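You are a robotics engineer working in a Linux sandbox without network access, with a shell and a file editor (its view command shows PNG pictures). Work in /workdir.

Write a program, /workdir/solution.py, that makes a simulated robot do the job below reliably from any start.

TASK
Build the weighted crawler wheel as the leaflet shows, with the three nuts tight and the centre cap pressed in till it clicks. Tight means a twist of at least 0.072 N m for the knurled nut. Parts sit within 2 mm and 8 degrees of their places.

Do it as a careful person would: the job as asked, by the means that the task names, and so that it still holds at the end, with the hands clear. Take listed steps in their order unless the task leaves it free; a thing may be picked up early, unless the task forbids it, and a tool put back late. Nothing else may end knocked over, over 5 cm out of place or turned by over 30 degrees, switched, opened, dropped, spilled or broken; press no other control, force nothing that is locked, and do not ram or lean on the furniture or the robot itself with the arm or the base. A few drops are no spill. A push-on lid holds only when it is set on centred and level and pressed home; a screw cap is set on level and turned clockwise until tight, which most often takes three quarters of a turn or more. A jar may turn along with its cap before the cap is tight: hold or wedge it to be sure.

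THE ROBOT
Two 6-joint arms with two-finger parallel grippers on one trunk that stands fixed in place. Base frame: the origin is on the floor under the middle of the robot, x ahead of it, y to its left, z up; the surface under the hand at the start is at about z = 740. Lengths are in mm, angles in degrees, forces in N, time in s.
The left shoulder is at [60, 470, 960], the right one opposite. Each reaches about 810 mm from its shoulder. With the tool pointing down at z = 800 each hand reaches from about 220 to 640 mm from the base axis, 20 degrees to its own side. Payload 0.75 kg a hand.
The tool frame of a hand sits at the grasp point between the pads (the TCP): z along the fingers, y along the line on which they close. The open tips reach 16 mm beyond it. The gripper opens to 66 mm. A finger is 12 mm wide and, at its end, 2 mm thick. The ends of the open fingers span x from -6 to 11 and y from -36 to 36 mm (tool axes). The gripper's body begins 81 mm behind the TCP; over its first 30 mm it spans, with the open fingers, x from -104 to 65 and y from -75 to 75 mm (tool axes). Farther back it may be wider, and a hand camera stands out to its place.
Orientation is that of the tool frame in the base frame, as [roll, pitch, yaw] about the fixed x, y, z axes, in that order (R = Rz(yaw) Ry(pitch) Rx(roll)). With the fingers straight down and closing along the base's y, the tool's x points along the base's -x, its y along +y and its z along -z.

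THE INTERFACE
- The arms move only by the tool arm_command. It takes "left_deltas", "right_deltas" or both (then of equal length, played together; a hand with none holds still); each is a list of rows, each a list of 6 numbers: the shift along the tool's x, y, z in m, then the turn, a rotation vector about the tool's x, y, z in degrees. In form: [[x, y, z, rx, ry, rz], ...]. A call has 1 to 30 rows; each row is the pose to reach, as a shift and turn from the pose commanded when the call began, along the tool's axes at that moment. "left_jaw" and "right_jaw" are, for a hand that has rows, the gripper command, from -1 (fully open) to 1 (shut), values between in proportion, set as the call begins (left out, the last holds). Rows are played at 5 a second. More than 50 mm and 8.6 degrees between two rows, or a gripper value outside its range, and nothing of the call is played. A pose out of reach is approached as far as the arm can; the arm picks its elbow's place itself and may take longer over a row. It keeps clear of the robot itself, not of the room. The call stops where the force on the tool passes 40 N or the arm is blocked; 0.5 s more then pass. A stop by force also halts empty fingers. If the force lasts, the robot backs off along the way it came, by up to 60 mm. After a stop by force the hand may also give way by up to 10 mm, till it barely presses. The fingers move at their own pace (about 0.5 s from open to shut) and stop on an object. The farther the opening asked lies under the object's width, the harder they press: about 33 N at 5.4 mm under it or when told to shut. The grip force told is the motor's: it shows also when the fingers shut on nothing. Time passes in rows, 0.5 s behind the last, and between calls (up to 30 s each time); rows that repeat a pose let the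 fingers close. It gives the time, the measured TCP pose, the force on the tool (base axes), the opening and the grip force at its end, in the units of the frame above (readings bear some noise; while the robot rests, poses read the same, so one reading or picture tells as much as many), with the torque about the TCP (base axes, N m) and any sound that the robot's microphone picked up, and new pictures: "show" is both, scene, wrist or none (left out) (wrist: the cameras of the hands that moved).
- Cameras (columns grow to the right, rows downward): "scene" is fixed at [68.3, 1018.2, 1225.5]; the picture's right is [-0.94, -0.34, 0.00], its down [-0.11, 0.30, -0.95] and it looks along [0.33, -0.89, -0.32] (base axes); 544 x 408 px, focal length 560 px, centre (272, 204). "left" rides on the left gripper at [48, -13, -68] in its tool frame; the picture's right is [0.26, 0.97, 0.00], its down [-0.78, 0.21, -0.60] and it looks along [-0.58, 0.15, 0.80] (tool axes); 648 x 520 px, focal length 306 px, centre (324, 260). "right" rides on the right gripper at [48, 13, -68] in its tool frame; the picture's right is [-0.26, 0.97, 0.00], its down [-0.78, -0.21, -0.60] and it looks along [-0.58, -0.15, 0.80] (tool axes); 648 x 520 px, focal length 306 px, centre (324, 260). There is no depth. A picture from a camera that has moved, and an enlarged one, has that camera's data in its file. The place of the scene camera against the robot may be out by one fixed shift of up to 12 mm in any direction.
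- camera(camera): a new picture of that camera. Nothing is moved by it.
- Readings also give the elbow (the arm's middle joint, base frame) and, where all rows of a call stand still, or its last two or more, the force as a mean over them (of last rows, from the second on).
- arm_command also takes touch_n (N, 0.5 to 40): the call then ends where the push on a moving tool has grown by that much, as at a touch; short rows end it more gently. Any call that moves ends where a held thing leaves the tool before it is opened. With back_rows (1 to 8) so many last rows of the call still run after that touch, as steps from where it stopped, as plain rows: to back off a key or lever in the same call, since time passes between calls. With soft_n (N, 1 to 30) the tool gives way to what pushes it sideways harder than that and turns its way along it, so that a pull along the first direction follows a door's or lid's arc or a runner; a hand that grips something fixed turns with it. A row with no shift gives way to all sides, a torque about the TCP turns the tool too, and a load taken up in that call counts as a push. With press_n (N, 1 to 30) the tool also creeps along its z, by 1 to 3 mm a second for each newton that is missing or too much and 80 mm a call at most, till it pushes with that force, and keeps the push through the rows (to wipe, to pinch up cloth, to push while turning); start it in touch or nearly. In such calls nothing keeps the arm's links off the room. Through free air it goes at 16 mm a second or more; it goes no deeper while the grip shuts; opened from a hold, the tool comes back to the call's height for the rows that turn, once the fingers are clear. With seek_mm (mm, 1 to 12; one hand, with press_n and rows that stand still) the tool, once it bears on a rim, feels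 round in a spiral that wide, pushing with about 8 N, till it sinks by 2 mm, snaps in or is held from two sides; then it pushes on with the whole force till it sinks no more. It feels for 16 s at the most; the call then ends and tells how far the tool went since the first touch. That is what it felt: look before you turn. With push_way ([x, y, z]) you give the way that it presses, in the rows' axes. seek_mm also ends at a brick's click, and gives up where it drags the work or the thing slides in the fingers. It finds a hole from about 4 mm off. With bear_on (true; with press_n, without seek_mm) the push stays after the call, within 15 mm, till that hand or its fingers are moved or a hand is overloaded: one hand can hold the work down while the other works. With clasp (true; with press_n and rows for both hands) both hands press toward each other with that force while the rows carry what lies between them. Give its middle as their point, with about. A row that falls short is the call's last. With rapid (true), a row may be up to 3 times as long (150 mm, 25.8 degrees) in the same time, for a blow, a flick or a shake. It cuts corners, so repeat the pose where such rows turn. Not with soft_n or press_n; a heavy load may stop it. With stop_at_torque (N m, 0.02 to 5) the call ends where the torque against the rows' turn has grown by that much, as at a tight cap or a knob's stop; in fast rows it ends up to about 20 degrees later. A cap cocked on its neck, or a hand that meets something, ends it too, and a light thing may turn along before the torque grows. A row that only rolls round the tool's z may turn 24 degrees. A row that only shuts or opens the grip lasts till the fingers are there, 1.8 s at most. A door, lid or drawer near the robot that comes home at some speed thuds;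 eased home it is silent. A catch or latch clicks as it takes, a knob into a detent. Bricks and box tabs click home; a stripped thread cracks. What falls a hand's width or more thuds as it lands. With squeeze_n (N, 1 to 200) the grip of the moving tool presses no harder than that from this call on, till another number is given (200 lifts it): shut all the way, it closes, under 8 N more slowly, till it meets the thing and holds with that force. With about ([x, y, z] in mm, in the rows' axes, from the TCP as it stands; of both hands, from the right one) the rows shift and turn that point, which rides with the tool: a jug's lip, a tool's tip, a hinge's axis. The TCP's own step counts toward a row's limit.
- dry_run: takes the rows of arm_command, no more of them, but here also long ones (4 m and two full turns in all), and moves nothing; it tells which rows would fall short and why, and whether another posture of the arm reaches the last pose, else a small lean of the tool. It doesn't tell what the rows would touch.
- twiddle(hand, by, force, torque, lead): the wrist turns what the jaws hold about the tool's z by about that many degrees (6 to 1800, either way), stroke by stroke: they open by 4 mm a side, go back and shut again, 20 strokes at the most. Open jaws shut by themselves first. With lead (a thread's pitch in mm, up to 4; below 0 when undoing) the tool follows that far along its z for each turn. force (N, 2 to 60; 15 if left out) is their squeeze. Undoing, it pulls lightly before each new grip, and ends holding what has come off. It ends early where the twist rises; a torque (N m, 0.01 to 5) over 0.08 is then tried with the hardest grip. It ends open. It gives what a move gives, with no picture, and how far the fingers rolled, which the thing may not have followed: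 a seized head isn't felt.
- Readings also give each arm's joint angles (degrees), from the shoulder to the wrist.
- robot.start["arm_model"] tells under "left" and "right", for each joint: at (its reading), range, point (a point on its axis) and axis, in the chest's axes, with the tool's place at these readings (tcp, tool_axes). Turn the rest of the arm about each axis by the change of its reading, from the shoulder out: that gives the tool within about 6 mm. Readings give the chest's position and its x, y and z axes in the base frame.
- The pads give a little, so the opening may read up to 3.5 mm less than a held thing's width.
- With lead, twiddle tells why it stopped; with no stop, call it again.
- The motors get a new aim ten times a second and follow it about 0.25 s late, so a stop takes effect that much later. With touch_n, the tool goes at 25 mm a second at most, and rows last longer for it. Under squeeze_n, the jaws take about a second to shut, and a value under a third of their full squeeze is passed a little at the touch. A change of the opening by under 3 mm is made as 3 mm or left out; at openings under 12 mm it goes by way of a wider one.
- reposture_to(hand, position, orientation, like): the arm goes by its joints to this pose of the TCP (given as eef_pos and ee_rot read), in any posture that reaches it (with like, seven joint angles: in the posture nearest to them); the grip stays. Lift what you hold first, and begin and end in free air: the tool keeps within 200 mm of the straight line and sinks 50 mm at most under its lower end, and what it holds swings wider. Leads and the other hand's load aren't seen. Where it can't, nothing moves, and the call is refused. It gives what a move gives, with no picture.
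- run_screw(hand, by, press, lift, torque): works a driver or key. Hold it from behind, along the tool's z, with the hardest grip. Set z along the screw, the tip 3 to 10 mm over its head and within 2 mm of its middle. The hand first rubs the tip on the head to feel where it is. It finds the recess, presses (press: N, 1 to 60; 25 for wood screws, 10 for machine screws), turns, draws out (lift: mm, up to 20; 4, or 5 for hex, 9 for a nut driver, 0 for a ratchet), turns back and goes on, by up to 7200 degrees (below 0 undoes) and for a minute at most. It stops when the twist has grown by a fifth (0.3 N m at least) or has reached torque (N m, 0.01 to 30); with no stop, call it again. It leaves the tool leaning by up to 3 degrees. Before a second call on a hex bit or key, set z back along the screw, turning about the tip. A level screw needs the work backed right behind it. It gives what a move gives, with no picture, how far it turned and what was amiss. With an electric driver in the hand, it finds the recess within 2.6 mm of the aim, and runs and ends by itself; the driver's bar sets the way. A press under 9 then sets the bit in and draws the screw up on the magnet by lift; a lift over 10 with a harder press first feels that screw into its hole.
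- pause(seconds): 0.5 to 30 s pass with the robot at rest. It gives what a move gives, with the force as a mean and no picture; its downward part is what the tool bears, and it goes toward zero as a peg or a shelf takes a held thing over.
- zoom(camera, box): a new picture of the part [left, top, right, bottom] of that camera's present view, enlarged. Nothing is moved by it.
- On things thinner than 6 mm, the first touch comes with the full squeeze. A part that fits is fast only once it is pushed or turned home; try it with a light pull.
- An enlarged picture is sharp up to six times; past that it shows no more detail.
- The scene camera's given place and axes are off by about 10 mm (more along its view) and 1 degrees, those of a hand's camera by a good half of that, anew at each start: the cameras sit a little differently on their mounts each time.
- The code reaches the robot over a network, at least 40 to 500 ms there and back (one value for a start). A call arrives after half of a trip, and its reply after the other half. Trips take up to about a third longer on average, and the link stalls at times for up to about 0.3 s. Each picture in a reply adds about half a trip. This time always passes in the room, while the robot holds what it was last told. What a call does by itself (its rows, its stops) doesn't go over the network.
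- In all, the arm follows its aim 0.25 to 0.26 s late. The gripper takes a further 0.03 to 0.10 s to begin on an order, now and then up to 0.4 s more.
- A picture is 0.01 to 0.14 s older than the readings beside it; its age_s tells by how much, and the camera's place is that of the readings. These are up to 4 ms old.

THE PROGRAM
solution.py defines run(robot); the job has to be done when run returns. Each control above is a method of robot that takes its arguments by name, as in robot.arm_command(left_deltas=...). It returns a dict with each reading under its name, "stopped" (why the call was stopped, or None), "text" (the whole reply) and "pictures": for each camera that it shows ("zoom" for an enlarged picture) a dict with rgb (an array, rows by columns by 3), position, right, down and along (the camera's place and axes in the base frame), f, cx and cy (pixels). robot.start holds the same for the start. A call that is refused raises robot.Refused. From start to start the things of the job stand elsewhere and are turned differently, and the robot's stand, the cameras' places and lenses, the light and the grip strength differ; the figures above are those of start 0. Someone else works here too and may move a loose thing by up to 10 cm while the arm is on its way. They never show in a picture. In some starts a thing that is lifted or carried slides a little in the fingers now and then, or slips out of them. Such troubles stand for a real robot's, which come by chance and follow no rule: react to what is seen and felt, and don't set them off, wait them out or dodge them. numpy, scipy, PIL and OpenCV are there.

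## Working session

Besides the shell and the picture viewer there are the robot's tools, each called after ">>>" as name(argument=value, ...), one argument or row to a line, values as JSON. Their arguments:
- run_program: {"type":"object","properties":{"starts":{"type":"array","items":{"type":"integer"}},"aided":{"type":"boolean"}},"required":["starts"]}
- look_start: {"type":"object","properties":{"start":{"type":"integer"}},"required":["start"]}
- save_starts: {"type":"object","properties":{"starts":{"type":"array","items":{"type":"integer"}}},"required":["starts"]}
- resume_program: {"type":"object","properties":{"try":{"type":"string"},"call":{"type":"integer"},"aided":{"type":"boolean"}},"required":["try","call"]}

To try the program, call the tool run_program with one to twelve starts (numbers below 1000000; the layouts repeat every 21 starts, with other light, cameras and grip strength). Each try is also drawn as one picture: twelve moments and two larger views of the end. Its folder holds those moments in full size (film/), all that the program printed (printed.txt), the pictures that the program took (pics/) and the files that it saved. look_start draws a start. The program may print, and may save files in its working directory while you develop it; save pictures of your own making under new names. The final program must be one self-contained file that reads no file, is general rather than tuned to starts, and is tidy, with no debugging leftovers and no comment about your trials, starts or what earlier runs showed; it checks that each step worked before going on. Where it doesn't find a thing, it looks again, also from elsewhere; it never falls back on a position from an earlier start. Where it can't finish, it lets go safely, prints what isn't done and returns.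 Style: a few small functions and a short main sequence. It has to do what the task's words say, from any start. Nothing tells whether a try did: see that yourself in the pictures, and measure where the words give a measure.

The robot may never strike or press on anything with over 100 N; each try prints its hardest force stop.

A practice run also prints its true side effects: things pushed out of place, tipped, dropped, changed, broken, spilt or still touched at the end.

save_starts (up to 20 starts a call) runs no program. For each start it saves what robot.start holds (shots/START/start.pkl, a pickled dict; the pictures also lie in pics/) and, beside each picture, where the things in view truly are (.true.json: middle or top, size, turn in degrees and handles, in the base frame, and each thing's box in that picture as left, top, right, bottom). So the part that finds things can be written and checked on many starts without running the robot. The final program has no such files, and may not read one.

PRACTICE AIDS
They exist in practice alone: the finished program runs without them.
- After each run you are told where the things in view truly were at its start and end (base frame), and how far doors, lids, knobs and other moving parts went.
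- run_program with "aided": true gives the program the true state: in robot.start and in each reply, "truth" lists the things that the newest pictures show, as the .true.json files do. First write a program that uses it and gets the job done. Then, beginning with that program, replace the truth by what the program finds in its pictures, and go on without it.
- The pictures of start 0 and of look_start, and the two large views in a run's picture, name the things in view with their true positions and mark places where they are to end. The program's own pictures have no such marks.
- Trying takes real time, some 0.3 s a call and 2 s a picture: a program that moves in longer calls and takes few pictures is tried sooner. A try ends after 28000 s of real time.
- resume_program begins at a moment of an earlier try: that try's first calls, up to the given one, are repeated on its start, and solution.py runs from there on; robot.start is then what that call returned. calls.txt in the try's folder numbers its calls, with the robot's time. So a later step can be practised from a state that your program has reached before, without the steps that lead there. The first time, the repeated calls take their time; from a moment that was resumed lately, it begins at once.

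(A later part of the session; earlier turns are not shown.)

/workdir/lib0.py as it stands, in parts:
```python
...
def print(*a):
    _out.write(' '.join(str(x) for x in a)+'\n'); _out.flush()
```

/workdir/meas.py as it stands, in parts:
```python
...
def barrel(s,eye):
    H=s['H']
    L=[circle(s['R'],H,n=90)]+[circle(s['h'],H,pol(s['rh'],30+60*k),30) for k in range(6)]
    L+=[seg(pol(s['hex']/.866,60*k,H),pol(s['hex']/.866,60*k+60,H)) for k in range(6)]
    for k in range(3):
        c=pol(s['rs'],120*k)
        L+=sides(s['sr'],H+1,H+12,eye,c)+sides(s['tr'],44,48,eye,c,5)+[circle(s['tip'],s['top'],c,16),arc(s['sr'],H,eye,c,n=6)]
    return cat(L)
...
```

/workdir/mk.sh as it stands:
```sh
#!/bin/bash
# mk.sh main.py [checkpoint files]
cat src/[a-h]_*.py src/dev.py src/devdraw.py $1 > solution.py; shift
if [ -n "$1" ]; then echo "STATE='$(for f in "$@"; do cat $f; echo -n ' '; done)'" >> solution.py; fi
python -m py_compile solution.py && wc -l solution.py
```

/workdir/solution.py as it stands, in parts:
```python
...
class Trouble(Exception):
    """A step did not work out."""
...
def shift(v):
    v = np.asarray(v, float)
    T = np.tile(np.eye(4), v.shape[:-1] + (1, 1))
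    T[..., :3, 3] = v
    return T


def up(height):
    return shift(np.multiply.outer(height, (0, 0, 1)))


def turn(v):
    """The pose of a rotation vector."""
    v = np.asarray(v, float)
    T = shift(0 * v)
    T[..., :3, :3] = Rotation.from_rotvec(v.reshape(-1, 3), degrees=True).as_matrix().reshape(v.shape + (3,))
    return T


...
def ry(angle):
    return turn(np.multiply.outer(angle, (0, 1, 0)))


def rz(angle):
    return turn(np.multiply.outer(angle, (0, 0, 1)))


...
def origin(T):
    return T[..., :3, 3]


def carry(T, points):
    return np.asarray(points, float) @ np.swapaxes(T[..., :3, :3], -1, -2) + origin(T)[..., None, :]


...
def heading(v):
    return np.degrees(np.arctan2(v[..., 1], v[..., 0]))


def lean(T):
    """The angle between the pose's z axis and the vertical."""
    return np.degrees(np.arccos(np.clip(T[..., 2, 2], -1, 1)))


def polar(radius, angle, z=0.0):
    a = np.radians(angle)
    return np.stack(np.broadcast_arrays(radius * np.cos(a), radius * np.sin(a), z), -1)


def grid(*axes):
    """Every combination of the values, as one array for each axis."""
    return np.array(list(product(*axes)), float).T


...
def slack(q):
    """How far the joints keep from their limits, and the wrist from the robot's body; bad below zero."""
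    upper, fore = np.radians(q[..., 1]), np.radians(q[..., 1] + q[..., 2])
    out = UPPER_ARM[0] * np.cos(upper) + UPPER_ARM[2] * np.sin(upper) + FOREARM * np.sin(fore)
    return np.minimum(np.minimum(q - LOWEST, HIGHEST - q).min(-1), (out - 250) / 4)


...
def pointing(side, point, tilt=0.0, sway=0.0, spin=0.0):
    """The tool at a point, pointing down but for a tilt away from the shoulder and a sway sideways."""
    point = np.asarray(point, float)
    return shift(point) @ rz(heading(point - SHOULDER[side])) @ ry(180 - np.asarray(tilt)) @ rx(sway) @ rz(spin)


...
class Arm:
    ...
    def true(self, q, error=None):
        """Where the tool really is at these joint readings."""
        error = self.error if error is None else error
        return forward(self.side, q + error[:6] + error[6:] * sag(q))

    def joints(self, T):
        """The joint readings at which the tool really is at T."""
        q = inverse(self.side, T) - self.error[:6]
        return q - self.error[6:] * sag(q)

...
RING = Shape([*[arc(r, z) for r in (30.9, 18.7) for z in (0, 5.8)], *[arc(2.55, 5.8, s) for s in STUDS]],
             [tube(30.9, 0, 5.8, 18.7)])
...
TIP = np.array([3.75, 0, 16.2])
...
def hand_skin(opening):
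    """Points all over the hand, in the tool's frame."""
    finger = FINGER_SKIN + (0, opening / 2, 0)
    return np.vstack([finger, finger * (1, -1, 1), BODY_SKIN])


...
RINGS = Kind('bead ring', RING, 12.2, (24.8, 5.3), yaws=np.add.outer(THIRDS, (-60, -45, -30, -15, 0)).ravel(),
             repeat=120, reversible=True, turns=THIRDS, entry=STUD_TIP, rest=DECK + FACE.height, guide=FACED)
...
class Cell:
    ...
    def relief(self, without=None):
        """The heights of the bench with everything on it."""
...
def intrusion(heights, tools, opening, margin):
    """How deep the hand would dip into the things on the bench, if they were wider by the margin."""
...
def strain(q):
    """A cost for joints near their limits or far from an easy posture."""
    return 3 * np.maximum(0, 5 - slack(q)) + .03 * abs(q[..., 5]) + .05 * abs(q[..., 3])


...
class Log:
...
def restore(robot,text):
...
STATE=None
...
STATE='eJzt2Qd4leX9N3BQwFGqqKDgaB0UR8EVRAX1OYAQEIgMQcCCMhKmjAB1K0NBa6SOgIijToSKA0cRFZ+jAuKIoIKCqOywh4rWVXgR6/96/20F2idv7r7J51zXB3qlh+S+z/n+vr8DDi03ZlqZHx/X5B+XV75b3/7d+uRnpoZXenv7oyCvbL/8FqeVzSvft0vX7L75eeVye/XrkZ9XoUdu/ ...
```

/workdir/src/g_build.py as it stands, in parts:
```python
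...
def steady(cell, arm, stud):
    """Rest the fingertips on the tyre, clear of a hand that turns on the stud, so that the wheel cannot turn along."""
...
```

```bash
cd /workdir && cat src/f_handle.py src/g_build.py
```

```text
# ---------------------------------------------------------------- picking up and putting down

def upright(T, shape):
    """The pose with its lean taken out, about the shape's middle."""
    return shift(origin(T @ shift(shape.middle))) @ rz(heading(T[:, 0])) @ shift(-shape.middle)


def rested(kind, T):
    """A measured pose put into the form that the grips are laid out for."""
    if kind.reversible and lean(T) > 120:
        T = kind.turned_over(T)
    if lean(T) < (9 if kind.small else 2):
        return upright(T, kind.shape)
    return T @ rz(heading(T[2, :2])) if kind.small and not kind.repeat else T


def guesses(kind, middle):
    """The ways in which a part may rest with its middle at a point."""
    turns = rz(np.arange(0, kind.repeat or 1, 10))
    if kind.small:
        yaw, pitch = grid(np.arange(0, 180 if kind.reversible else 360, 15), (90,))
        turns = np.concatenate([turns, rz(yaw) @ ry(pitch) @ rz(30)])
    return shift(middle) @ turns @ shift(-kind.shape.middle)


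def span(shape):
    return 2.4 * np.hypot(shape.radius, shape.height / 2) + 12


def nearest_arm(cell, point):
    return min(cell.arms, key=lambda arm: norm(point - SHOULDER[arm.side]))


def observe(arm, part):
    """Measure how a loose part rests; tells whether it was seen."""
    view = snap(arm, part.middle, span(part.shape) + 20)
    T, score = locate(view, part.shape, guesses(part.kind, part.middle), 14)
    dbg('   observe', part.kind.name, arm.side, score, origin(T), origin(T) - origin(part.pose), lean(T)); show(view, [(part.shape, T)])
    if score > .45:
        part.pose = rested(part.kind, T)
    return score > .45


def intrusion(heights, tools, opening, margin):
    """How deep the hand would dip into the things on the bench, if they were wider by the margin."""
    skin = hand_skin(opening)
    points = carry(tools, skin)
    needed = np.where(skin[:, 2] < -45, lookup(grown(heights, margin + 10), points) + 5,
                      lookup(grown(heights, margin), points))
    return (needed + .4 - points[..., 2]).max(-1, initial=0)


def gape(kind):
    """The opening at which the fingers go round a part."""
    return min(66, kind.width + (9 if kind.small else 14))


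def strain(q):
    """A cost for joints near their limits or far from an easy posture."""
    return 3 * np.maximum(0, 5 - slack(q)) + .03 * abs(q[..., 5]) + .05 * abs(q[..., 3])


def choose_grip(cell, part, whim):
    """The best arm and grip for a part as it rests; `whim` stirs the choice. Gives the arm and the grip's number."""
    kind, options = part.kind, []
    floor = carry(part.pose, part.shape.skin)[:, 2].min()
    heights = cell.relief(without=part)
    heights = np.where(heights > floor + 3.5, heights, floor).astype(np.float32)
    for arm, pose in product(cell.arms, [part.pose] + [kind.turned_over(part.pose)] * (kind.reversible and kind.small)):
        tools = pose @ kind.grips
        q = arm.joints(tools)
        fit = np.flatnonzero((tools[:, 2, 2] < -.55) & (abs(tools[:, 2, 1]) < .3) & (slack(q) > 0)
                             & (slack(arm.joints(up(45) @ tools)) > 0))
        cost = (kind.costs[fit] + strain(q[fit]) + 40 * abs(tools[fit, 2, 1]) + .03 * norm(q[fit] - arm.q, axis=1)
                + 150 * intrusion(heights, tools[fit], gape(kind), 2) + 3 * intrusion(heights, tools[fit], gape(kind), 6)
                + 8 * np.sin(np.radians(q[fit, 5] + 137 * whim)) * bool(whim))
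        options += [(cost[k], arm, fit[k], pose) for k in np.argsort(cost)[:1] if cost[k] < 700]
    if not options:
        raise Trouble(f'the {kind.name} cannot be reached where it lies')
    cost, arm, number, part.pose = min(options, key=lambda option: option[0])
    dbg('grip for', kind.name, arm.side, cost, 'direct', kind.direct[number], 'tilt', lean(part.pose @ kind.grips[number] @ ry(180)), arm.joints(part.pose @ kind.grips[number]))
    return arm, number


def hover(cell, part):
    """Bring a hand over a part and measure it from there; gives the arm and the number of the grip to use."""
    misses = 0
    arm, number = choose_grip(cell, part, cell.setbacks)
    for _ in range(5):
        travel(cell, arm, part.pose @ part.kind.grips[number], opening=max(gape(part.kind), 44))
        seen, looker = observe(arm, part), arm
        misses += not seen
        if misses > 1:
            break
        arm, number = choose_grip(cell, part, cell.setbacks + misses)
        change = inv(arm.pose) @ part.pose @ part.kind.grips[number]
        if seen and arm is looker and lean(change) < 11 and norm(rotvec(change)) < 35:
            return arm, number
    raise Trouble(f'the {part.kind.name} is not where it was')


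def check_grip(arm):
    """Measure how the part sits in the fingers."""
    holds(arm)
    part = arm.load
    view = snap(arm, origin(arm.pose @ part.grip @ shift(part.shape.middle)), span(part.shape))
    view.tool, view.camera, view.load = np.eye(4), arm.mount, None
    swung = nudge(np.outer((0, -8, 8), (0, 0, 0, 0, 1, 0)), TIP) @ part.grip
    doubt = np.array([5, .4 if part.kind.small else 3, 3, 1.5, 15, 2 if part.kind.small else 10])
    grip, score = max((refine([(view, part.shape)], T, doubt, prior=part.grip)
                       for T in [part.grip] + candidates(view, part.shape, swung, 6)), key=lambda fit: fit[1])
    dbg('   grip', score, arm.opening, origin(grip), origin(grip) - origin(part.grip), rotvec(grip @ inv(part.grip))); show(view, [(part.shape, grip)])
    if score < .35:
        raise Trouble(f'the {part.kind.name} does not sit well in the fingers')
    part.grip = grip


def holds(arm):
    if not -5 < arm.opening - arm.load.kind.width < 3:
        raise Trouble(f'the {arm.load.kind.name} is not in the fingers')


def pick(cell, part):
    """Take a loose part; gives the arm and whether its grip will do for fitting the part."""
    arm, number = hover(cell, part)
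    tool = part.pose @ part.kind.grips[number]
    arm.line(raised(cell, arm, tool), up(14) @ tool, opening=gape(part.kind))
    descend(arm, tool)
    arm.jaws(0, rows=4)
    part.grip = inv(arm.pose) @ part.pose
    part.grip[1, 3] -= origin(inv(arm.pose) @ tool)[1]
    arm.load = part
    dbg('   shut', arm.opening)
    holds(arm)
    arm.line(up(5) @ arm.pose, up(12) @ arm.pose, raised(cell, arm, up(13) @ arm.pose))
    holds(arm)
    return arm, part.kind.direct[number]


def let_go(cell, arm):
    part, arm.load = arm.load, None
    part.pose = arm.pose @ part.grip
    arm.jaws(min(66, arm.opening + 8))
    arm.line(up(5) @ arm.pose, up(12) @ arm.pose, raised(cell, arm, up(30) @ arm.pose))


def grip_yaw(part):
    """The turn about the part's axis at which the fingers hold it."""
    return heading(inv(part.grip)[:, 1]) - 90


def open_spots(heights, radius):
    """Points of the bare table with that much room around them."""
    x, y = grid(range(260, 520, 15), range(-480, 481, 15))
    spots = np.c_[x, y, 0 * x + TABLE]
    return spots[lookup(grown(heights, radius), spots) < TABLE + 1]


def choose_place(cell, arm, spots=None):
    """Where to put the held part: upright if the grip allows, else lying with its foot away from the shoulder."""
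    part, heights = arm.load, cell.relief(without=arm.load)
    if spots is None:
        spots = open_spots(heights, part.shape.radius + 25)
        out = norm((spots - SHOULDER[arm.side])[:, :2], axis=1)
        spots = spots[(abs(out - 470) < 80) & (norm((spots - SITE)[:, :2], axis=1) > 110 + part.shape.radius)]
    number, yaw = grid(range(len(spots)), ALL_ROUND)
    spots = spots[number.astype(int)]
    outward = heading(spots - SHOULDER[arm.side])
    lying = up(part.kind.width / 2) @ ry(-90) @ shift(-part.shape.middle)
    for rest, yaw_cost in ((np.eye(4), 0), (lying, .3))[:1 + part.kind.small]:
        poses = shift(spots) @ rz(outward + yaw) @ rest @ rz(-grip_yaw(part))
        tools = poses @ inv(part.grip)
        q = arm.joints(tools)
        fit = np.flatnonzero((slack(q) > 1) & (slack(arm.joints(up(60) @ tools)) > 0))
        cost = strain(q[fit]) + .1 * norm(q[fit] - arm.q, axis=1) + yaw_cost * abs((yaw[fit] + 180) % 360 - 180)
        fit = fit[np.argsort(cost)[:600]]
        fit = fit[intrusion(heights, up(1.5) @ tools[fit], gape(part.kind), 6) == 0]
        if len(fit):
            return poses[fit[0]]
    raise Trouble(f'there is no room to put the {part.kind.name} down')


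def sink(arm, force, most):
    """Creep down by about `most` mm, or until something bears the hand; gives how far it went."""
    start = last = arm.pose[2, 3]
    while True:
        r = arm.press(force, 4)
        dbg('      sink', start - arm.pose[2, 3], r[arm.side + '_ft_force'], arm.opening)
        if start - arm.pose[2, 3] > most or last - arm.pose[2, 3] < .5:
            return start - arm.pose[2, 3]
        last = arm.pose[2, 3]


def put_down(cell, arm, spots=None):
    part, pose = arm.load, choose_place(cell, arm, spots)
    dbg('put', origin(pose), lean(pose), arm.joints(pose @ inv(part.grip)))
    travel(cell, arm, pose @ inv(part.grip))
    check_grip(arm)
    arm.line(*up(np.array([14, 8, 4, 2, 0, -2])) @ pose @ inv(part.grip))
    dbg('   down', origin(arm.pose @ part.grip) - origin(pose))
    let_go(cell, arm)
    part.pose = rested(part.kind, part.pose)


def fetch(cell, part):
    """Get a part into a hand in a grip that will do for fitting it, by way of the table if need be."""
    for _ in range(4):
        arm, direct = pick(cell, part)
        if direct:
            return arm
        put_down(cell, arm)
    raise Trouble(f'the {part.kind.name} could not be got into a good grip')


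# ---------------------------------------------------------------- building the wheel

SITE = np.array([335, 0, TABLE])


def bring_barrel(cell):
    """Carry the barrel to where both hands reach it pointing straight down."""
    for part in cell.loose:
        if norm((part.middle - SITE)[:2]) < part.shape.radius + 75:
            put_down(cell, pick(cell, part)[0])
    arm, _ = pick(cell, cell.barrel)
    put_down(cell, arm, SITE[None])
    for arm in (arm, cell.arms[arm is cell.arms[0]]):
        study_barrel(cell, arm, (70, 100, 140), 4)


def vantage(cell, arm, T, guide):
    """A pose beside T from which the camera sees much of the wheel past the fingers and their load."""
    def worth(step):
        q = arm.joints(T @ shift(step))
        seen = len(View(arm, q).outline(guide, cell.barrel.pose)[0])
        return min(.7, seen / len(guide.fixed)) - norm(step) / 400 - (slack(q) < 0)

    return T @ shift(max(block(range(-60, 31, 10), range(-90, 91, 15), [0]), key=worth))


def check_wheel(cell, arm, guide, reach=8):
    """Measure the wheel's place."""
    view = snap(arm, origin(cell.barrel.pose @ up(guide.height - 15)), 90)
    prior = shift((*origin(cell.barrel.pose)[:2], TABLE)) @ rz(heading(cell.barrel.pose[:, 0]))
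    T, score = locate(view, guide, prior @ rz(np.array([0, -5, 5])), reach, UPRIGHT)
    dbg('   wheel', score, origin(T) - origin(cell.barrel.pose), rotvec(T @ inv(cell.barrel.pose))); show(view, [(guide, T)])
    if score < .4:
        raise Trouble('the wheel is not where it was')
    cell.barrel.pose = T


def choose_seat(cell, arm, place):
    """The held part's pose in the barrel's frame, at no height, with the turn that suits the arm best."""
    part, kind = arm.load, arm.load.kind
    turns = kind.turns
    if kind is SLUGS:
        turns = heading(STUDS[np.argmin(norm(STUDS - place, axis=1))] - place) + np.array([0, 180])
    seats = shift(place) @ rz(turns - (0 if kind.repeat else grip_yaw(part)))
    q = arm.joints(cell.barrel.pose @ seats @ up(kind.entry) @ inv(part.grip))
    if slack(q).max() < -1:
        raise Trouble('the wheel is out of reach')
    return seats[np.argmin(strain(q) if kind is not NUTS else abs(q[:, 5] + 150))]


def line_up(cell, arm, place):
    """Measure the held part against the wheel from above its place; gives its seat."""
    part, kind = arm.load, arm.load.kind
    seat, guide = choose_seat(cell, arm, place), cell.guide(kind.guide)
    travel(cell, arm, vantage(cell, arm, raised(cell, arm, tool_at(cell, arm, seat, STUD_TIP)), guide))
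    check_grip(arm)
    check_wheel(cell, arm, guide)
    return seat


def tool_at(cell, arm, seat, height):
    return cell.barrel.pose @ seat @ up(height) @ inv(arm.load.grip)


def offset(cell, arm, seat):
    """Where the held part's foot is, seen from its seat."""
    return origin(inv(cell.barrel.pose @ seat) @ arm.pose @ arm.load.grip)


def peck(cell, arm, seat):
    """Lower the held part gently at its place until it goes in; tells whether it did."""
    kind = arm.load.kind
    arm.line(*tool_at(cell, arm, seat, np.array([STUD_TIP + 12, kind.entry + 9, kind.entry + 4])))
    lead = -.3 * offset(cell, arm, seat) * (1, 1, 0)
    dbg('   over', offset(cell, arm, seat))
    for attempt in range(6):
        heights = kind.entry + np.array([4] * 2 * bool(attempt) + [3, 2, .5, -1, -3, -4.5])
        arm.line(*tool_at(cell, arm, seat @ shift(lead + polar(.6 * (attempt > 1), 137 * attempt)), heights))
        off = offset(cell, arm, seat)
        dbg('   peck', off, arm.robot.last[arm.side + '_ft_force'])
        if off[2] < kind.entry - 2.3 if kind is not NUTS else norm(off[:2]) < 1.3:
            return True
        lead -= .35 * np.clip(off, -2, 2) * (1, 1, 0)
    return False


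def insert(cell, arm, place, depth):
    """Line the held part up with its place and lower it in by that depth; gives its seat."""
    kind = arm.load.kind
    for _ in range(3):
        seat = line_up(cell, arm, place)
        if peck(cell, arm, seat):
            if depth:
                arm.line(up(kind.entry - depth - offset(cell, arm, seat)[2]) @ arm.pose, speed=3)
                dbg('   deep', offset(cell, arm, seat))
            return seat
    raise Trouble(f'the {kind.name} does not go into its place')


def check_seated(cell, arm, kind, seat):
    view = snap(arm, origin(cell.barrel.pose @ up(DECK)), 100 if kind is not TYRES else 150)
    show(view, [(kind.shape, cell.barrel.pose @ seat @ up(kind.rest))])


def fit_part(cell, kind, place, depth):
    part = min((p for p in cell.loose if p.kind is kind), key=lambda p: norm(p.middle - SITE))
    arm = fetch(cell, part)
    seat = insert(cell, arm, place, depth)
    let_go(cell, arm)
    cell.loose.remove(part)
    cell.fitted.append((kind, seat @ up(kind.rest)))
    check_seated(cell, arm, kind, seat)


def steady(cell, arm, stud):
    """Rest the fingertips on the tyre, clear of a hand that turns on the stud, so that the wheel cannot turn along."""
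    angle, yaw, tilt, spin = grid(range(0, 360, 20), range(-45, 46, 15), (50, 55, 60, 65), range(-120, 121, 30))
    points = carry(cell.barrel.pose, polar(48, angle, TYRE_TOP))
    tools = shift(points) @ rz(heading(points - SHOULDER[arm.side]) + yaw) @ ry(180 - tilt) @ rz(spin) @ shift(-TIP)
    tools = up(points[:, 2] - carry(tools, hand_skin(0)[:4])[..., 2].min(1)) @ tools
    skin = carry(inv(cell.barrel.pose) @ tools, hand_skin(0))
    swept = np.interp(skin[..., 2] - STUD_TIP, (0, 20, 55, 56, 95, 96), (22, 30, 50, 85, 85, 112))
    room = (norm((skin - stud)[..., :2], axis=-1) - swept).min(-1)
    over_tyre = (norm(skin[..., :2], axis=-1) < 62) & (skin[..., 2] < TYRE_TOP - 1)
    q = arm.joints(tools)
    cost = (strain(q) - np.minimum(room, 45) + 100 * (slack(q) < 0) + 100 * over_tyre.any(-1)
            + 20 * intrusion(cell.relief(without=cell.barrel), up(-3) @ tools, 0, 2)
            + 100 * (norm(skin[..., :2], axis=-1).min(-1) < 41))
    tool = tools[cost.argmin()]
    dbg('steady', cost.min(), room[cost.argmin()], q[cost.argmin()], [v[cost.argmin()] for v in (angle, yaw, tilt, spin)])
    back = shift(70 * polar(1, heading(-tool[:, 2]))) @ up(25) @ tool
    arm.parked = False
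    swing(cell, arm, back, opening=0)
    arm.line(*up(np.array([14, 6, 2, 0, -2, -4, -7])) @ tool)
    dbg('   rests', origin(arm.pose) - origin(tool), arm.robot.last[arm.side + '_ft_force'])
    return back
```

```bash
cd /workdir && cat src/dev.py src/devdraw.py t4.py t5.py off.py off2.py mo.sh; ls runs
```

```text
# ---- dev harness
import pickle, time, builtins, base64, zlib, traceback
np.set_printoptions(precision=2, suppress=True, linewidth=200)
_out=open('dbg.txt','w'); _L=[None]; _shown=[0]
def dbg(*a):
    _out.write('[%d %.0fs c%.0f] '%(_L[0].n,_L[0].clock,time.process_time())+' '.join('%.2f'%x if isinstance(x,float) else str(x) for x in a)+'\n'); _out.flush()
def show(view,items):
    _shown[0]+=1
    cv2.imwrite('o_%04d_%03d.jpg'%(_L[0].n,_shown[0]),overlay(view,items),[1,88])
    d={k:v for k,v in view.__dict__.items() if k not in('arm','load','rgb')}; d.update(mount=view.arm.mount,side=view.arm.side,n=_L[0].n,items=[(SHAPES.get(id(s)),T) for s,T in items],load=view.load and (SHAPES.get(id(view.load[0])),view.load[1]))
    with open('views.pkl','ab') as f: pickle.dump(d,f)
SHAPES={id(v):k for k,v in list(globals().items()) if isinstance(v,Shape)}
KINDS={k:v for k,v in list(globals().items()) if isinstance(v,Kind)}
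def things(r,name): return [t for t in r['truth'] if t['name']==name]
class Log:
    def __init__(s, robot):
        s._r=robot; s.start=robot.start; s.Refused=robot.Refused; s.n=0; s.last=robot.start; s.truth=None; s.seen={}; s.clock=0; _L[0]=s
    def __getattr__(s,name):
        f=getattr(s._r,name)
        def g(**kw):
            r=f(**kw); s.n+=1; s.last=r; s.clock=r.get('clock',s.clock)
            if r.get('truth'):
                s.truth=r['truth']
                for t in s.truth: s.seen[t['name'],tuple(t.get('centre',[0]))]=t
            ex=[l for l in r['text'].split('\n') if not l.startswith(('clock','left_','right_','chest','pictures','left joints allow','right joints allow'))]
            if name not in('zoom','camera') and (ex or r.get('stopped')): dbg('   #',name,r.get('stopped'),ex)
            return r
        return g
def _kn(k): return [n for n,v in KINDS.items() if v is k][0]
def checkpoint(cell,label):
    _L[0].pause(seconds=.5)
    P=lambda p: None if p is None else (_kn(p.kind),p.pose,p.grip)
    st=dict(clock=_L[0].last['clock'],n=_L[0].n,label=label,ground=cell.ground,barrel=P(cell.barrel),loose=[P(p) for p in cell.loose],fitted=[(_kn(k),T) for k,T in cell.fitted],
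        rest={k:v for k,v in cell.__dict__.items() if k not in('arms','ground','barrel','loose','fitted')},
        arms=[{k:(v if k!='load' else None if v is None else cell.loose.index(v) if v in cell.loose else -1) for k,v in a.__dict__.items() if k!='robot'} for a in cell.arms])
    open('ck_%04d_%s.txt'%(_L[0].n,label),'w').write(base64.b64encode(zlib.compress(pickle.dumps(st))).decode())
    dbg('==== checkpoint',label,_L[0].last.get('clock'))
def restore(robot,text):
    S=[pickle.loads(zlib.decompress(base64.b64decode(t))) for t in text.split()]; st=min(S,key=lambda s:abs(s.get('clock',1e4)-robot.start.get('clock',1e4))); c=Cell.__new__(Cell); robot.n=st['n']
    def P(x):
        if x is None: return None
        p=Part(KINDS[x[0]],x[1]); p.grip=x[2]; return p
    c.__dict__.update(st['rest']); c.ground=st['ground']; c.barrel=P(st['barrel']); c.loose=[P(x) for x in st['loose']]; c.fitted=[(KINDS[k],T) for k,T in st['fitted']]; c.arms=[]
    for d in st['arms']:
        a=Arm.__new__(Arm); a.__dict__.update(d); a.robot=robot; a.load=None if d['load'] is None else c.barrel if d['load']<0 else c.loose[d['load']]; c.arms.append(a)
    return c
STATE=None

def overlay(view,items,scale=1):
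    im=(255*(view.rgb/255.)**.7).astype(np.uint8)[...,::-1].copy()
    if scale!=1: im=cv2.resize(im,None,fx=scale,fy=scale,interpolation=cv2.INTER_CUBIC)
    for shape,T in items:
        for u in view.outline(shape,T)[1]: cv2.circle(im,tuple(int(x) for x in np.round(((u+.5)*scale-.5)*16)),14,(0,255,0),-1,cv2.LINE_AA,4)
    return im
def sheet(ims,cols,name,scale=1):
    ims=list(ims)+[ims[0]*0]*(-len(ims)%cols)
    im=np.vstack([np.hstack(ims[i:i+cols]) for i in range(0,len(ims),cols)])
    cv2.imwrite(name,cv2.resize(im,None,fx=scale,fy=scale,interpolation=cv2.INTER_AREA))
NAMES={'brass slug':SLUGS,'hex hub':HUBS,'knurled nut':NUTS,'centre cap':CAPS,'spoked face':FACES,'bead ring':RINGS,'crawler tyre':TYRES}
def true_survey(robot,c):
    robot.seen={}
    for a in c.arms[::-1]:
        for k in[(38,520,0),(14,480,30),(14,290,0)]:
            travel(c,a,stance(a,*k)); snap(a)
    B=[t for t in robot.seen.values() if t['name']=='wheel barrel'][-1]; d=np.r_[origin(c.barrel.pose)[:2]-B['centre'][:2],0]; dbg('offset',d)
    for t in robot.seen.values():
        if t['name'] in NAMES:
            k=NAMES[t['name']]; c.loose.append(Part(k,shift(np.array(t['centre'])+d-k.shape.middle)))
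        elif 'board' in t['name']:
            P=carry(shift(np.array(t['centre'])+d)@rz(t['yaw']),np.array([[1,1,0],[1,-1,0],[-1,-1,0],[-1,1,0]])*t['size']/2)
            cv2.fillConvexPoly(c.ground,cells(P)[:,::-1].copy(),747.)
    x=np.arange(350)*2+150; c.ground[:,165:440]=np.maximum(c.ground[:,165:440],(740+(x-672)*1.15)[:,None])
    dbg([p.kind.name for p in c.loose])
def start(robot):
    c=Cell(robot)
    B=things(robot.start,'wheel barrel')[0]; c.barrel=Part(BARRELS,shift((*B['centre'][:2],740)))
    for a in c.arms: a.posture(a.joints(stance(a,14,290)))
    for a in c.arms: dbg('mount',find_mount(a),origin(a.mount)-origin(a.told_mount))
    for a in c.arms: study_barrel(c,a,(90,130,170),5)
    true_survey(robot,c)
    return c
def run(robot):
    robot=Log(robot)
    if STATE: c=restore(robot,STATE)
    else: c=start(robot); checkpoint(c,'survey')
    try:
        if len(c.places)<2: bring_barrel(c); checkpoint(c,'site')
        steps=[(HUBS,HUBS.places[0],11)]+[(SLUGS,p,11) for p in BORES]+[(FACES,FACES.places[0],20)]
        for k,p,d in steps[len(c.fitted):][:3]:
            fit_part(c,k,p,d); checkpoint(c,'fit%d'%len(c.fitted))
    except Exception: dbg(traceback.format_exc())
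def rep(c,arm,seat,r,tag):
    s=arm.side; dbg(tag,'off',offset(c,arm,seat),'q5 %.1f aim %.1f'%(arm.q[5],arm.aim[5]),'open',arm.opening,r[s+'_gripper_force'],'F',r[s+'_ft_force'],'M',r[s+'_moment'])
def nutlook(c,arm,place):
    v=snap(arm,origin(c.barrel.pose@shift(place)@up(50)),75); v.load=None
    R,s1=refine([(v,RINGED)],c.barrel.pose,UPRIGHT,(20,10,7,5,3,2))
    T,s2=locate(v,NUT,[R@shift(place)@up(48)],3,np.array([.2,.2,4,.5,.5,1])); dbg('      look',s1,s2,'wheel',origin(R)-origin(c.barrel.pose),rotvec(R@inv(c.barrel.pose)),'nut',origin(inv(R)@T)-place); show(v,[(RINGED,R),(NUT,T)])
def nut(c,place,sq,tq):
    part=min((p for p in c.loose if p.kind is NUTS),key=lambda p:norm(p.middle-SITE))
    arm=fetch(c,part); other=c.arms[arm is c.arms[0]]; seat=line_up(c,arm,place); back=steady(c,other,place); check_wheel(c,arm,c.guide(RINGED))
    cv2.imwrite('scene.jpg',arm.robot.camera(camera='scene')['pictures']['scene']['rgb'][...,::-1])
    peck(c,arm,seat); checkpoint(c,'nuton')
    for i in range(9):
        st=arm.roll(160,0,3,squeeze_n=sq,stop_at_torque=tq); rep(c,arm,seat,arm.last,'turn')
        if st and i>1: break
        arm.roll(-160,24,2); rep(c,arm,seat,arm.last,'  back'); nutlook(c,arm,place)
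    arm.roll(0,24,2); nutlook(c,arm,place); arm.jaws(0,rows=5,squeeze_n=25)
    for i in range(12):
        arm.roll(arm.aim[5]+4,0,0,step=2); rep(c,arm,seat,arm.last,'tight')
        if abs(arm.last[arm.side+'_moment'][2])>.13: break
    r=arm.note(arm.robot.pause(seconds=1)); rep(c,arm,seat,r,'   pause')
    arm.jaws(24,squeeze_n=200); nutlook(c,arm,place)
    let_go(c,arm); c.loose.remove(part); c.fitted.append((NUTS,seat@up(NUTS.rest)))
    other.line(up(12)@other.pose,back); park(c,other)
    check_wheel(c,arm,c.guide(RINGED),12); checkpoint(c,'nut')
def run(robot):
    robot=Log(robot); c=restore(robot,STATE); c.setbacks=0
    try:
        nut(c,STUDS[0],10,.05)
    except Exception: dbg(traceback.format_exc())
    try:
        for a in c.arms: a.load=None; a.jaws(30,squeeze_n=200)
        part=[p for p in c.loose if p.kind is CAPS][0]
        arm=fetch(c,part); seat=line_up(c,arm,CAPS.places[0]); checkpoint(c,'capover')
        arm.line(*tool_at(c,arm,seat,np.array([63,48,44])))
        for k in range(3):
            arm.line(*tool_at(c,arm,seat,CAPS.entry+np.array([4,4,3,2,.5,-1,-3,-4.5]))); rep(c,arm,seat,robot.last,'peck')
            if offset(c,arm,seat)[2]<CAPS.entry-1.5: break
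        show(snap(arm,origin(arm.pose@arm.load.grip),60),[])
        for f in(4,8,12,16,22):
            r=arm.press(f,6); rep(c,arm,seat,r,'press %d'%f)
        show(snap(arm,origin(arm.pose@arm.load.grip),60),[])
        let_go(c,arm); show(snap(arm,origin(c.barrel.pose@up(45)),80),[(CAP,c.barrel.pose@seat@up(CAPS.rest))])
    except Exception: dbg(traceback.format_exc())
import sys,os
os.chdir('/tmp'); exec(open('/workdir/solution.py').read())
class R: start={}; Refused=Exception
rb=Log(R()); c=restore(rb,STATE)
for p in c.loose:
    t=time.time()
    try:
        cost,arm,n,pose=choose_grip(c,p,c.arms); print(p.kind.name,p.middle,'%.0f'%cost,arm.side,p.kind.direct[n],arm.joints(pose@p.kind.grips[n]),'%.1fs'%(time.time()-t))
        arm.load=p; p.grip=inv(p.kind.grips[n]); t=time.time(); T=choose_place(c,arm); print('     ',origin(T),lean(T),arm.joints(T@inv(p.grip)),'%.1fs'%(time.time()-t)); arm.load=None
    except Trouble as e: print(e)
import sys,os
os.chdir('/tmp'); exec(open('/workdir/solution.py').read())
class R: start={}; Refused=Exception
rb=Log(R()); c=restore(rb,STATE); c.setbacks=0
dbg=print
def swing(*a,**k): raise Trouble
for arm in c.arms:
  for a in range(0,360,45):
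    t=time.time()
    try: steady(c,arm,polar(23,a))
    except Trouble: pass
print(time.time()-t)
#!/bin/bash
# mo.sh cols scale files...
c=$1; s=$2; shift; shift; python mont.py v/a.png $c $s "$@"
002_start1
004_start0
005_start0
006_start0
007_start1
008_start1
008_start8
009_start1
010_start21
010_start22
010_start23
010_start24
010_start25
010_start26
010_start27
010_start28
011_start0
012_start0
013_start0
014_start29
014_start31
014_start34
014_start36
014_start38
014_start47
015_start21
015_start23
015_start27
016_start21
017_start21
018_start21
019_start21
```

View /workdir/start0/pics/000_scene.png

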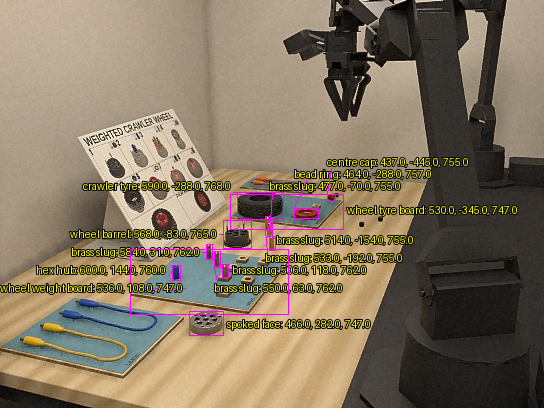

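```bash
cd /workdir && ls runs/019_start21 runs/018_start21 | head -120; cat runs/018_start21/dbg.txt | tail -60; cat runs/019_start21/dbg.txt | tail -70; nproc; free -g
```

```text
runs/018_start21:
calls.txt
ck_0238_face.txt
ck_0263_tyre.txt
ck_0309_ring.txt
ck_0325_nutover.txt
dbg.txt
film
film.png
o_0217_001.jpg
o_0223_002.jpg
o_0224_003.jpg
o_0237_004.jpg
o_0242_005.jpg
o_0252_006.jpg
o_0253_007.jpg
o_0262_008.jpg
o_0266_009.jpg
o_0272_010.jpg
o_0273_011.jpg
o_0284_012.jpg
o_0285_013.jpg
o_0296_014.jpg
o_0297_015.jpg
o_0308_016.jpg
o_0312_017.jpg
o_0318_018.jpg
o_0319_019.jpg
o_0328_020.jpg
o_0330_021.jpg
o_0332_022.jpg
o_0334_023.jpg
pics
printed.txt
solution.py
views.pkl

runs/019_start21:
calls.txt
ck_0323_nuton.txt
dbg.txt
film
film.png
o_0312_001.jpg
o_0319_002.jpg
o_0320_003.jpg
o_0325_004.jpg
o_0328_005.jpg
o_0331_006.jpg
o_0339_007.jpg
o_0342_008.jpg
o_0348_009.jpg
o_0350_010.jpg
o_0356_011.jpg
o_0361_012.jpg
o_0367_013.jpg
o_0368_014.jpg
pics
printed.txt
solution.py
views.pkl
left_elbow: [70.1, 466.9, 1266.1]
right_eef_pos: [356.7, 11.4, 808.9]
right_ee_rot: [180.0, 1.6, 80.4]
right_ft_force: [2.8, 4.4, -0.3]
right_moment: [-0.01, 0.04, 0.04]
right_opening: 11.8
right_gripper_force: 13.1
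right_joint angles: [58.6, 55.0, 0.0, 49.4, -0.6, 77.1, 158.3]
right_elbow: [205.9, -230.9, 1083.0]
chest position: [0.0, -0.0, 960.0]
chest axes: [[1.0, 0.0, 0.0], [0.0, 1.0, 0.0], [0.0, 0.0, 1.0]]
fingers rolled: 153.0
strokes: 5
stopped: the arm has no room for the strokes [ 0.18 -1.22 49.67]
[331 700s c7]    # twiddle the force on the tool changed by as much as was asked; the commanded pose is now the measured one ['stopped: the force on the tool changed by as much as was asked; the commanded pose is now the measured one', 'fingers rolled: 1.0', 'strokes: 2']
[331 700s c7] clock: 699.5
left_eef_pos: [343.8, 396.2, 952.7]
left_ee_rot: [-180.0, 1.4, 167.5]
left_ft_force: [0.1, -0.1, 0.2]
left_moment: [-0.02, 0.01, 0.02]
left_opening: 61.9
left_gripper_force: 0.1
left_joint angles: [14.6, -9.2, 0.0, 121.4, -0.1, 66.4, 2.1]
left_elbow: [70.1, 466.9, 1266.1]
right_eef_pos: [358.5, 13.0, 802.6]
right_ee_rot: [180.0, 1.3, 63.7]
right_ft_force: [-2.1, -2.5, 0.0]
right_moment: [0.21, -0.17, 0.04]
right_opening: 66.1
right_gripper_force: 0.1
right_joint angles: [58.3, 56.0, 0.0, 48.7, -0.1, 76.5, 174.6]
right_elbow: [208.0, -230.1, 1078.0]
chest position: [0.0, -0.0, 960.0]
chest axes: [[1.0, 0.0, 0.0], [0.0, 1.0, 0.0], [0.0, 0.0, 1.0]]
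stopped: the force on the tool changed by as much as was asked; the commanded pose is now the measured one
fingers rolled: 1.0
strokes: 2 [ 2.38 -0.05 43.34]
[333 726s c7]    # twiddle the arm has no room for the strokes ['fingers rolled: 41.0', 'strokes: 3', 'stopped: the arm has no room for the strokes']
[333 726s c7] clock: 726.2
left_eef_pos: [343.8, 396.2, 952.7]
left_ee_rot: [-180.0, 1.4, 167.5]
left_ft_force: [0.6, 0.2, 0.4]
left_moment: [0.01, -0.01, 0.01]
left_opening: 61.9
left_gripper_force: 0.0
left_joint angles: [14.6, -9.2, 0.0, 121.4, -0.1, 66.4, 2.1]
left_elbow: [70.1, 466.9, 1266.1]
right_eef_pos: [359.9, 12.4, 803.2]
right_ee_rot: [179.9, 1.3, 63.0]
right_ft_force: [-6.1, -8.8, -0.3]
right_moment: [0.18, -0.24, 0.02]
right_opening: 12.2
right_gripper_force: 16.2
right_joint angles: [58.2, 55.9, 0.0, 48.7, -0.2, 76.6, 175.2]
right_elbow: [208.2, -230.2, 1079.0]
chest position: [0.0, -0.0, 960.0]
chest axes: [[1.0, 0.0, 0.0], [0.0, 1.0, 0.0], [0.0, 0.0, 1.0]]
fingers rolled: 41.0
strokes: 3
stopped: the arm has no room for the strokes [ 3.65 -0.99 43.9 ]
[309 0s c1] grip for knurled nut right -33.16 direct True tilt 0.00 [ 37.35  22.21 126.51  -0.25  31.82  -9.14]
[312 583s c1]    observe knurled nut right 0.82 [ 317.04 -275.79  738.61] [ 0.95 -2.63 -0.89] 2.08
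[312 583s c1] grip for knurled nut right -35.25 direct True tilt 0.00 [ 36.88  22.26 126.74  -0.25  31.55  -9.59]
[314 588s c1]       descend [-0.77 -0.55  0.38]
[315 589s c1]    shut 11.80
[319 603s c2]    grip 0.83 11.80 [ 0.16 -0.   18.6 ] [-0.83  0.01 -0.78] [ 0.3   0.17 -0.  ]
[320 603s c2]    wheel 0.76 [-1.08  2.1   0.35] [1.2  0.18 0.31]
[321 606s c2]    over [ 0.26  0.01 55.04]
[322 608s c2]    peck [-0.28 -0.78 49.45] [7.6, 11.2, 1.5]
[323 610s c2] ==== checkpoint nuton 609.60
[324 614s c2] turn off [-0.99 -5.   47.88] q5 159.3 aim 160.0 open 11.40 14.40 F [-6.6, -10.3, 3.9] M [0.09, -0.12, 0.03]
[326 619s c2]   back off [-0.3  -2.15 42.96] q5 -159.9 aim -160.0 open 21.30 0.10 F [-2.1, -3.6, 1.9] M [-0.15, 0.03, 0.01]
[327 622s c2]    # arm_command stopped in row 6 (right hand): the torque grew by the amount asked; the commanded pose is now the measured one ['stopped in row 6 (right hand): the torque grew by the amount asked; the commanded pose is now the measured one']
[327 622s c2] turn off [ 1.19 -2.85 43.16] q5 -152.5 aim -152.5 open 11.80 11.10 F [-8.0, -14.3, -0.7] M [0.21, -0.04, -0.01]
[329 624s c2]   back off [ 1.29 -3.21 43.67] q5 -160.5 aim -160.0 open 20.50 0.00 F [-1.4, -3.5, 1.3] M [-0.22, 0.02, 0.0]
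[330 628s c2]    # arm_command stopped in row 7 (right hand): the torque grew by the amount asked; the commanded pose is now the measured one ['stopped in row 7 (right hand): the torque grew by the amount asked; the commanded pose is now the measured one']
[330 628s c2] turn off [ 0.01 -7.89 43.  ] q5 -150.2 aim -150.2 open 11.80 10.40 F [6.2, 9.5, -1.1] M [-0.15, 0.24, 0.01]
[332 633s c2] tight off [ -0.51 -15.09  42.77] q5 -131.9 aim -130.2 open 11.00 33.10 F [-5.8, -9.4, 8.9] M [-0.1, -0.32, 0.07]
[333 635s c2]    pause off [ -0.52 -15.08  42.77] q5 -131.7 aim -130.2 open 11.00 32.80 F [-5.6, -9.9, 8.8] M [-0.01, -0.27, 0.03]
[334 638s c2] tight off [ -0.05 -17.26  42.8 ] q5 -113.4 aim -111.7 open 11.00 33.30 F [7.7, 14.5, 11.9] M [-0.54, 0.02, 0.09]
[335 640s c2]    pause off [ -0.08 -17.16  42.8 ] q5 -113.3 aim -111.7 open 11.00 32.60 F [7.3, 12.5, 11.6] M [-0.51, 0.03, 0.03]
[336 644s c2] tight off [ -0.21 -18.49  42.5 ] q5 -95.0 aim -93.3 open 11.00 32.90 F [0.0, 1.2, 10.4] M [-0.11, -0.03, 0.05]
[337 645s c2]    pause off [ -0.25 -18.39  42.5 ] q5 -94.9 aim -93.3 open 11.00 32.70 F [0.4, 0.7, 10.8] M [-0.04, -0.11, 0.05]
[342 651s c2]    wheel 0.15 [ 7.05 -3.05 -5.1 ] [-0.25  0.48  2.92]
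[342 651s c2] Traceback (most recent call last):
  File "solution.py", line 1178, in run
    nut(c,STUDS[0],12,2,.05)
    ~~~^^^^^^^^^^^^^^^^^^^^^
  File "solution.py", line 1174, in nut
    check_wheel(c,arm,c.guide(RINGED),12); checkpoint(c,'nut')
    ~~~~~~~~~~~^^^^^^^^^^^^^^^^^^^^^^^^^^
  File "solution.py", line 1019, in check_wheel
    raise Trouble('the wheel is not where it was')
<run_path>.Trouble: the wheel is not where it was

[344 654s c2] grip for centre cap right -31.85 direct True tilt 0.00 [  4.28  26.61 112.78  -0.25  41.2  -12.21]
[348 663s c2]    observe centre cap right 0.82 [ 431.09 -434.23  754.37] [-6.    6.92 10.37] 89.88
[348 663s c2] grip for centre cap right 77.01 direct False tilt 44.88 [-8.06 53.49 75.52 20.7  92.12 21.49]
[350 668s c3]    observe centre cap right 0.89 [ 431.26 -433.75  754.09] [ 0.18  0.48 -0.28] 89.93
[350 668s c3] grip for centre cap right 74.95 direct False tilt 44.93 [-7.98 53.6  75.37 20.71 92.2  21.49]
[352 672s c3]       descend [ 1.2  -0.2   0.47]
[353 674s c3]    shut 14.40
[354 676s c3] put [ 470. -135.  740.] 0.00 [ 54.65  59.81  59.79 -44.09  80.09 119.97]
[356 681s c3]    grip 0.89 14.40 [17.18 -0.08 25.15] [ 0.51 -0.07 -0.57] [ 0.06 -0.12 -0.1 ]
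[357 685s c3]    down [-0.22  1.56 -0.37]
[359 689s c3] grip for centre cap right -32.13 direct True tilt 0.00 [39.09 49.97 67.45 -0.25 63.24 13.14]
[361 694s c3]    observe centre cap right 0.83 [ 469.64 -133.25  740.06] [-0.11  0.23  0.43] 0.13
[361 694s c3] grip for centre cap right -35.48 direct True tilt 0.00 [39.16 49.95 67.39 -0.25 63.32  7.64]
[363 698s c3]       descend [-0.75 -0.28 -0.76]
[364 700s c3]    shut 14.40
[367 706s c4]    grip 0.86 14.40 [ 3.9  -0.06 28.97] [-0.34 -0.05 -0.66] [ 0.47 -0.45  0.  ]
[368 706s c4]    wheel 0.18 [4.96 4.79 3.87] [-0.43  0.39  4.04]
[368 706s c4] Traceback (most recent call last):
  File "solution.py", line 1183, in run
    arm=fetch(c,part); seat=line_up(c,arm,CAPS.places[0]); checkpoint(c,'capover')
                            ~~~~~~~^^^^^^^^^^^^^^^^^^^^^^
  File "solution.py", line 1042, in line_up
    check_wheel(cell, arm, guide)
    ~~~~~~~~~~~^^^^^^^^^^^^^^^^^^
  File "solution.py", line 1019, in check_wheel
    raise Trouble('the wheel is not where it was')
<run_path>.Trouble: the wheel is not where it was

2
               total        used        free      shared  buff/cache   available
Mem:               3           0           3           0           0           3
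Swap:              0           0           0
```

```bash
cd /workdir && python - <<'E'
import re
s=open('src/g_build.py').read()
i=s.index('def steady(')
s=s[:i].rstrip()+'\n'
open('src/g_build.py','w').write(s)
E
cat > src/h_nuts.py <<'E'


# ---------------------------------------------------------------- the nuts and the cap

ROLLS = np.arange(-160, 161, 10)
RING_TOP = RINGS.rest + RING.height
HAND_BOXES = np.array([(-14, 16, 30, 16), (-25, 21, 45, -20), (-32, 38, 78, -81), (38, 65, 28, -61), (-106, -32, 34, -103)])


def clearance(points):
    """How far points, in a tool's frame, keep from that hand and the space behind it."""
    x, y, z = np.moveaxis(points[..., None, :], -1, 0)
    back, front, side, low = HAND_BOXES.T
    gaps = np.maximum(0, [np.maximum(back - x, x - front), abs(y) - side, z - low])
    return norm(gaps, axis=0).min((-1, -2))


def over_stud(cell, arm, stud, tip, roll):
    """The tool straight over a stud, with its fingertips at a height on the wheel and its last joint at `roll`."""
    return pointing(arm.side, carry(cell.barrel.pose, [stud + (0, 0, tip + TIP[2])])[0], spin=roll)


def longest_run(free):
    """The first and last roll of the longest unbroken stretch of free ones."""
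    edges = np.flatnonzero(np.diff(np.r_[0, free, 0])).reshape(-1, 2)
    first, last = max(edges, key=lambda pair: pair[1] - pair[0], default=(0, 1))
    return ROLLS[first], ROLLS[last - 1]


def plan_hold(cell, stud):
    """Which hand presses on the ring across from a stud and how, and between which rolls the other may turn."""
    spot = carry(cell.barrel.pose, [stud * -1.17 + (0, 0, RING_TOP)])[0]
    yaw, tilt, spin = grid(range(-75, 76, 15), (50, 55, 60, 65), range(-180, 180, 15))
    tools = shift(spot) @ rz(heading(origin(cell.barrel.pose) - spot) + yaw) @ ry(180 - tilt) @ rz(spin) @ shift(-TIP)
    tools = up(spot[2] - carry(tools, hand_skin(0)[:4])[..., 2].min(1)) @ tools
    tools = tools[intrusion(cell.relief(without=cell.barrel), up(-8) @ tools, 0, 4) == 0]
    plans = []
    for holder, turner in (cell.arms, cell.arms[::-1]):
        q = holder.joints(tools)
        fit = (slack(q) > 0) & (slack(holder.joints(withdrawn(tools))) > 0)
        turning = inv(over_stud(cell, turner, stud, RING_TOP, ROLLS))
        for tool, cost in zip(tools[fit], strain(q[fit])):
            room = clearance(carry(turning @ tool, hand_skin(0)))
            first, last = longest_run(room > 18)
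            plans.append((last - first + 3 * min(room.min(), 30) - 4 * cost, holder, turner, tool, first, last))
    if not plans:
        raise Trouble('no hand can hold the wheel')
    score, *plan = max(plans, key=lambda plan: plan[0])
    dbg('hold', heading(spot - origin(cell.barrel.pose)), len(plans), score, plan[0].side, plan[3:], plan[0].joints(plan[2]), lean(plan[2] @ ry(180)), heading(-plan[2][:, 2]))
    return plan


def withdrawn(tool):
    return up(25) @ tool @ up(-50)
E
cat > off2.py <<'E'
import sys,os
os.chdir('/tmp'); exec(open('/workdir/solution.py').read())
class R: start={}; Refused=Exception
rb=Log(R()); c=restore(rb,STATE); c.setbacks=0
dbg=print
for a in range(0,360,20):
    t=time.time()
    try: plan_hold(c,polar(23,a))
    except Trouble: print('none')
print(time.time()-t)
E
./mk.sh t5.py runs/018_start21/ck_0309_ring.txt && python off2.py; python - <<'E'
import json,glob
f=sorted(glob.glob('/workdir/shots/0/pics/*right*.true.json'))[0]
print(open(f).read()[:1500])
E
```

```text
1252 solution.py
hold -153.67364409576336 85 -17.784911458653173 right [np.int64(-160), np.int64(-160)] [ 45.91  37.63 104.07  84.9   39.9    6.71] 50.0 -78.67364409576336
hold -133.56373125028978 186 -6.46377790572943 right [np.int64(-140), np.int64(-110)] [  40.47   43.5   103.29   95.34   56.88 -144.96] 65.00000000000001 -73.56373125028975
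hold -113.22891759777518 298 41.084507638980895 right [np.int64(-160), np.int64(-90)] [ 38.25  46.21  97.29  87.01  61.09 -95.95] 65.0 -68.22891759777518
hold -92.70482705103616 323 43.313068030783725 right [np.int64(-160), np.int64(-110)] [ 38.62  44.57 103.25  98.08  55.79 -56.38] 65.0 -77.70482705103615
hold -72.05633517815599 310 29.466908289153075 right [np.int64(-160), np.int64(-130)] [ 35.91  53.55  81.49  73.51  71.15 -43.38] 65.0 -57.056335178156
hold -51.36919510516958 320 30.99764567215358 right [np.int64(130), np.int64(160)] [ 35.8   57.9   71.62  68.42  76.99 -39.35] 65.0 -51.36919510516958
hold -30.73591563567014 345 40.234907859615454 right [np.int64(110), np.int64(160)] [  36.28   53.2    80.49   75.56   68.73 -101.18] 65.00000000000001 -60.73591563567014
hold -10.239625939863236 434 26.049059131302634 right [np.int64(130), np.int64(160)] [ 36.52  58.58  70.16  70.79  73.92 -37.32] 65.0 -55.23962593986325
hold 10.059284065166855 416 10.80471146282538 left [np.int64(-160), np.int64(-120)] [-36.56  55.84  73.89 -71.02  72.28 124.94] 65.00000000000001 55.05928406516685
hold 30.13040050217587 342 40.58631279487396 left [np.int64(-160), np.int64(-110)] [-36.22  60.85  62.97 -64.34  82.11  92.56] 65.00000000000001 45.130400502175874
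hold 49.97388446125365 287 17.113507690671987 left [np.int64(-160), np.int64(-130)] [-35.94  49.05  89.47 -80.17  63.61 102.27] 65.00000000000001 64.97388446125366
hold 69.61623807086305 280 14.89702358673734 left [np.int64(130), np.int64(160)] [-36.35  60.29  64.46 -61.54  85.63 155.42] 65.00000000000001 39.616238070863055
hold 89.10381206509929 313 23.27536920713424 left [np.int64(110), np.int64(160)] [-36.22  48.97  89.96 -76.45  67.12 163.54] 65.00000000000001 59.1038120650993
hold 108.49608894757307 291 40.059060464133495 left [np.int64(110), np.int64(160)] [ -39.61   42.37  108.75 -101.77   53.9  -123.09] 65.0 78.49608894757306
hold 127.85972494695417 205 -12.111017435414137 left [np.int64(-160), np.int64(-160)] [-41.24  45.38  86.46 -59.86  61.04   1.17] 50.00000000000001 52.85972494695419
hold 147.26339798706996 109 -15.998508290214454 left [np.int64(-160), np.int64(-160)] [-44.1   38.24 101.99 -77.69  43.72   3.83] 50.00000000000001 72.26339798707
hold 166.77294265870376 18 -38.28701950339779 left [np.int64(-160), np.int64(-160)] [ -50.53   33.19  111.98 -105.56   28.27   87.54] 50.000000000000014 91.77294265870376
none
0.023996353149414062
{"time_s": 0.0, "things": [{"name": "wheel barrel", "centre": [568.0, -83.0, 765.0], "size": [64.0, 64.0, 51.0], "yaw": -81.0, "tilt": 0, "foot_top_z": [740.0, 791.0], "box": [527, 162, 600, 195]}, {"name": "brass slug", "centre": [506.0, 118.0, 762.0], "size": [11.0, 11.0, 31.0], "yaw": -89.0, "tilt": 0, "foot_top_z": [747.0, 778.0]}, {"name": "brass slug", "centre": [533.0, -192.0, 755.0], "size": [11.0, 11.0, 31.0], "yaw": 91.0, "tilt": 0, "foot_top_z": [740.0, 771.0]}, {"name": "brass slug", "centre": [550.0, 63.0, 762.0], "size": [11.0, 11.0, 31.0], "yaw": 147.0, "tilt": 0, "foot_top_z": [747.0, 778.0]}, {"name": "brass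 slug", "centre": [514.0, -154.0, 755.0], "size": [11.0, 11.0, 31.0], "yaw": 52.0, "tilt": 0, "foot_top_z": [740.0, 771.0], "box": [491, 159, 512, 177]}, {"name": "brass slug", "centre": [584.0, 31.0, 762.0], "size": [11.0, 11.0, 31.0], "yaw": 30.0, "tilt": 0, "foot_top_z": [747.0, 778.0]}, {"name": "brass slug", "centre": [477.0, -70.0, 755.0], "size": [11.0, 11.0, 31.0], "yaw": -99.0, "tilt": 0, "foot_top_z": [740.0, 771.0], "box": [571, 104, 602, 121]}, {"name": "hex hub", "centre": [600.0, 144.0, 760.0], "size": [12.0, 14.0, 26.0], "yaw": 173.0, "tilt": 0, "foot_top_z": [747.0, 773.0]}, {"name": "spoked face", "centre": [466.0, 282.0, 747.0], "size": [55.0, 55.0, 14.0], "yaw": -108.0, "tilt": 0, "foot_top_z": [740.0, 754.0]}, {"name": "crawler tyre", "centre": [590.0, -288.0, 768.0], "size": [120.0, 120.0, 42.0], "yaw": -86.0, "tilt": 0, "foot_top_z": 
```

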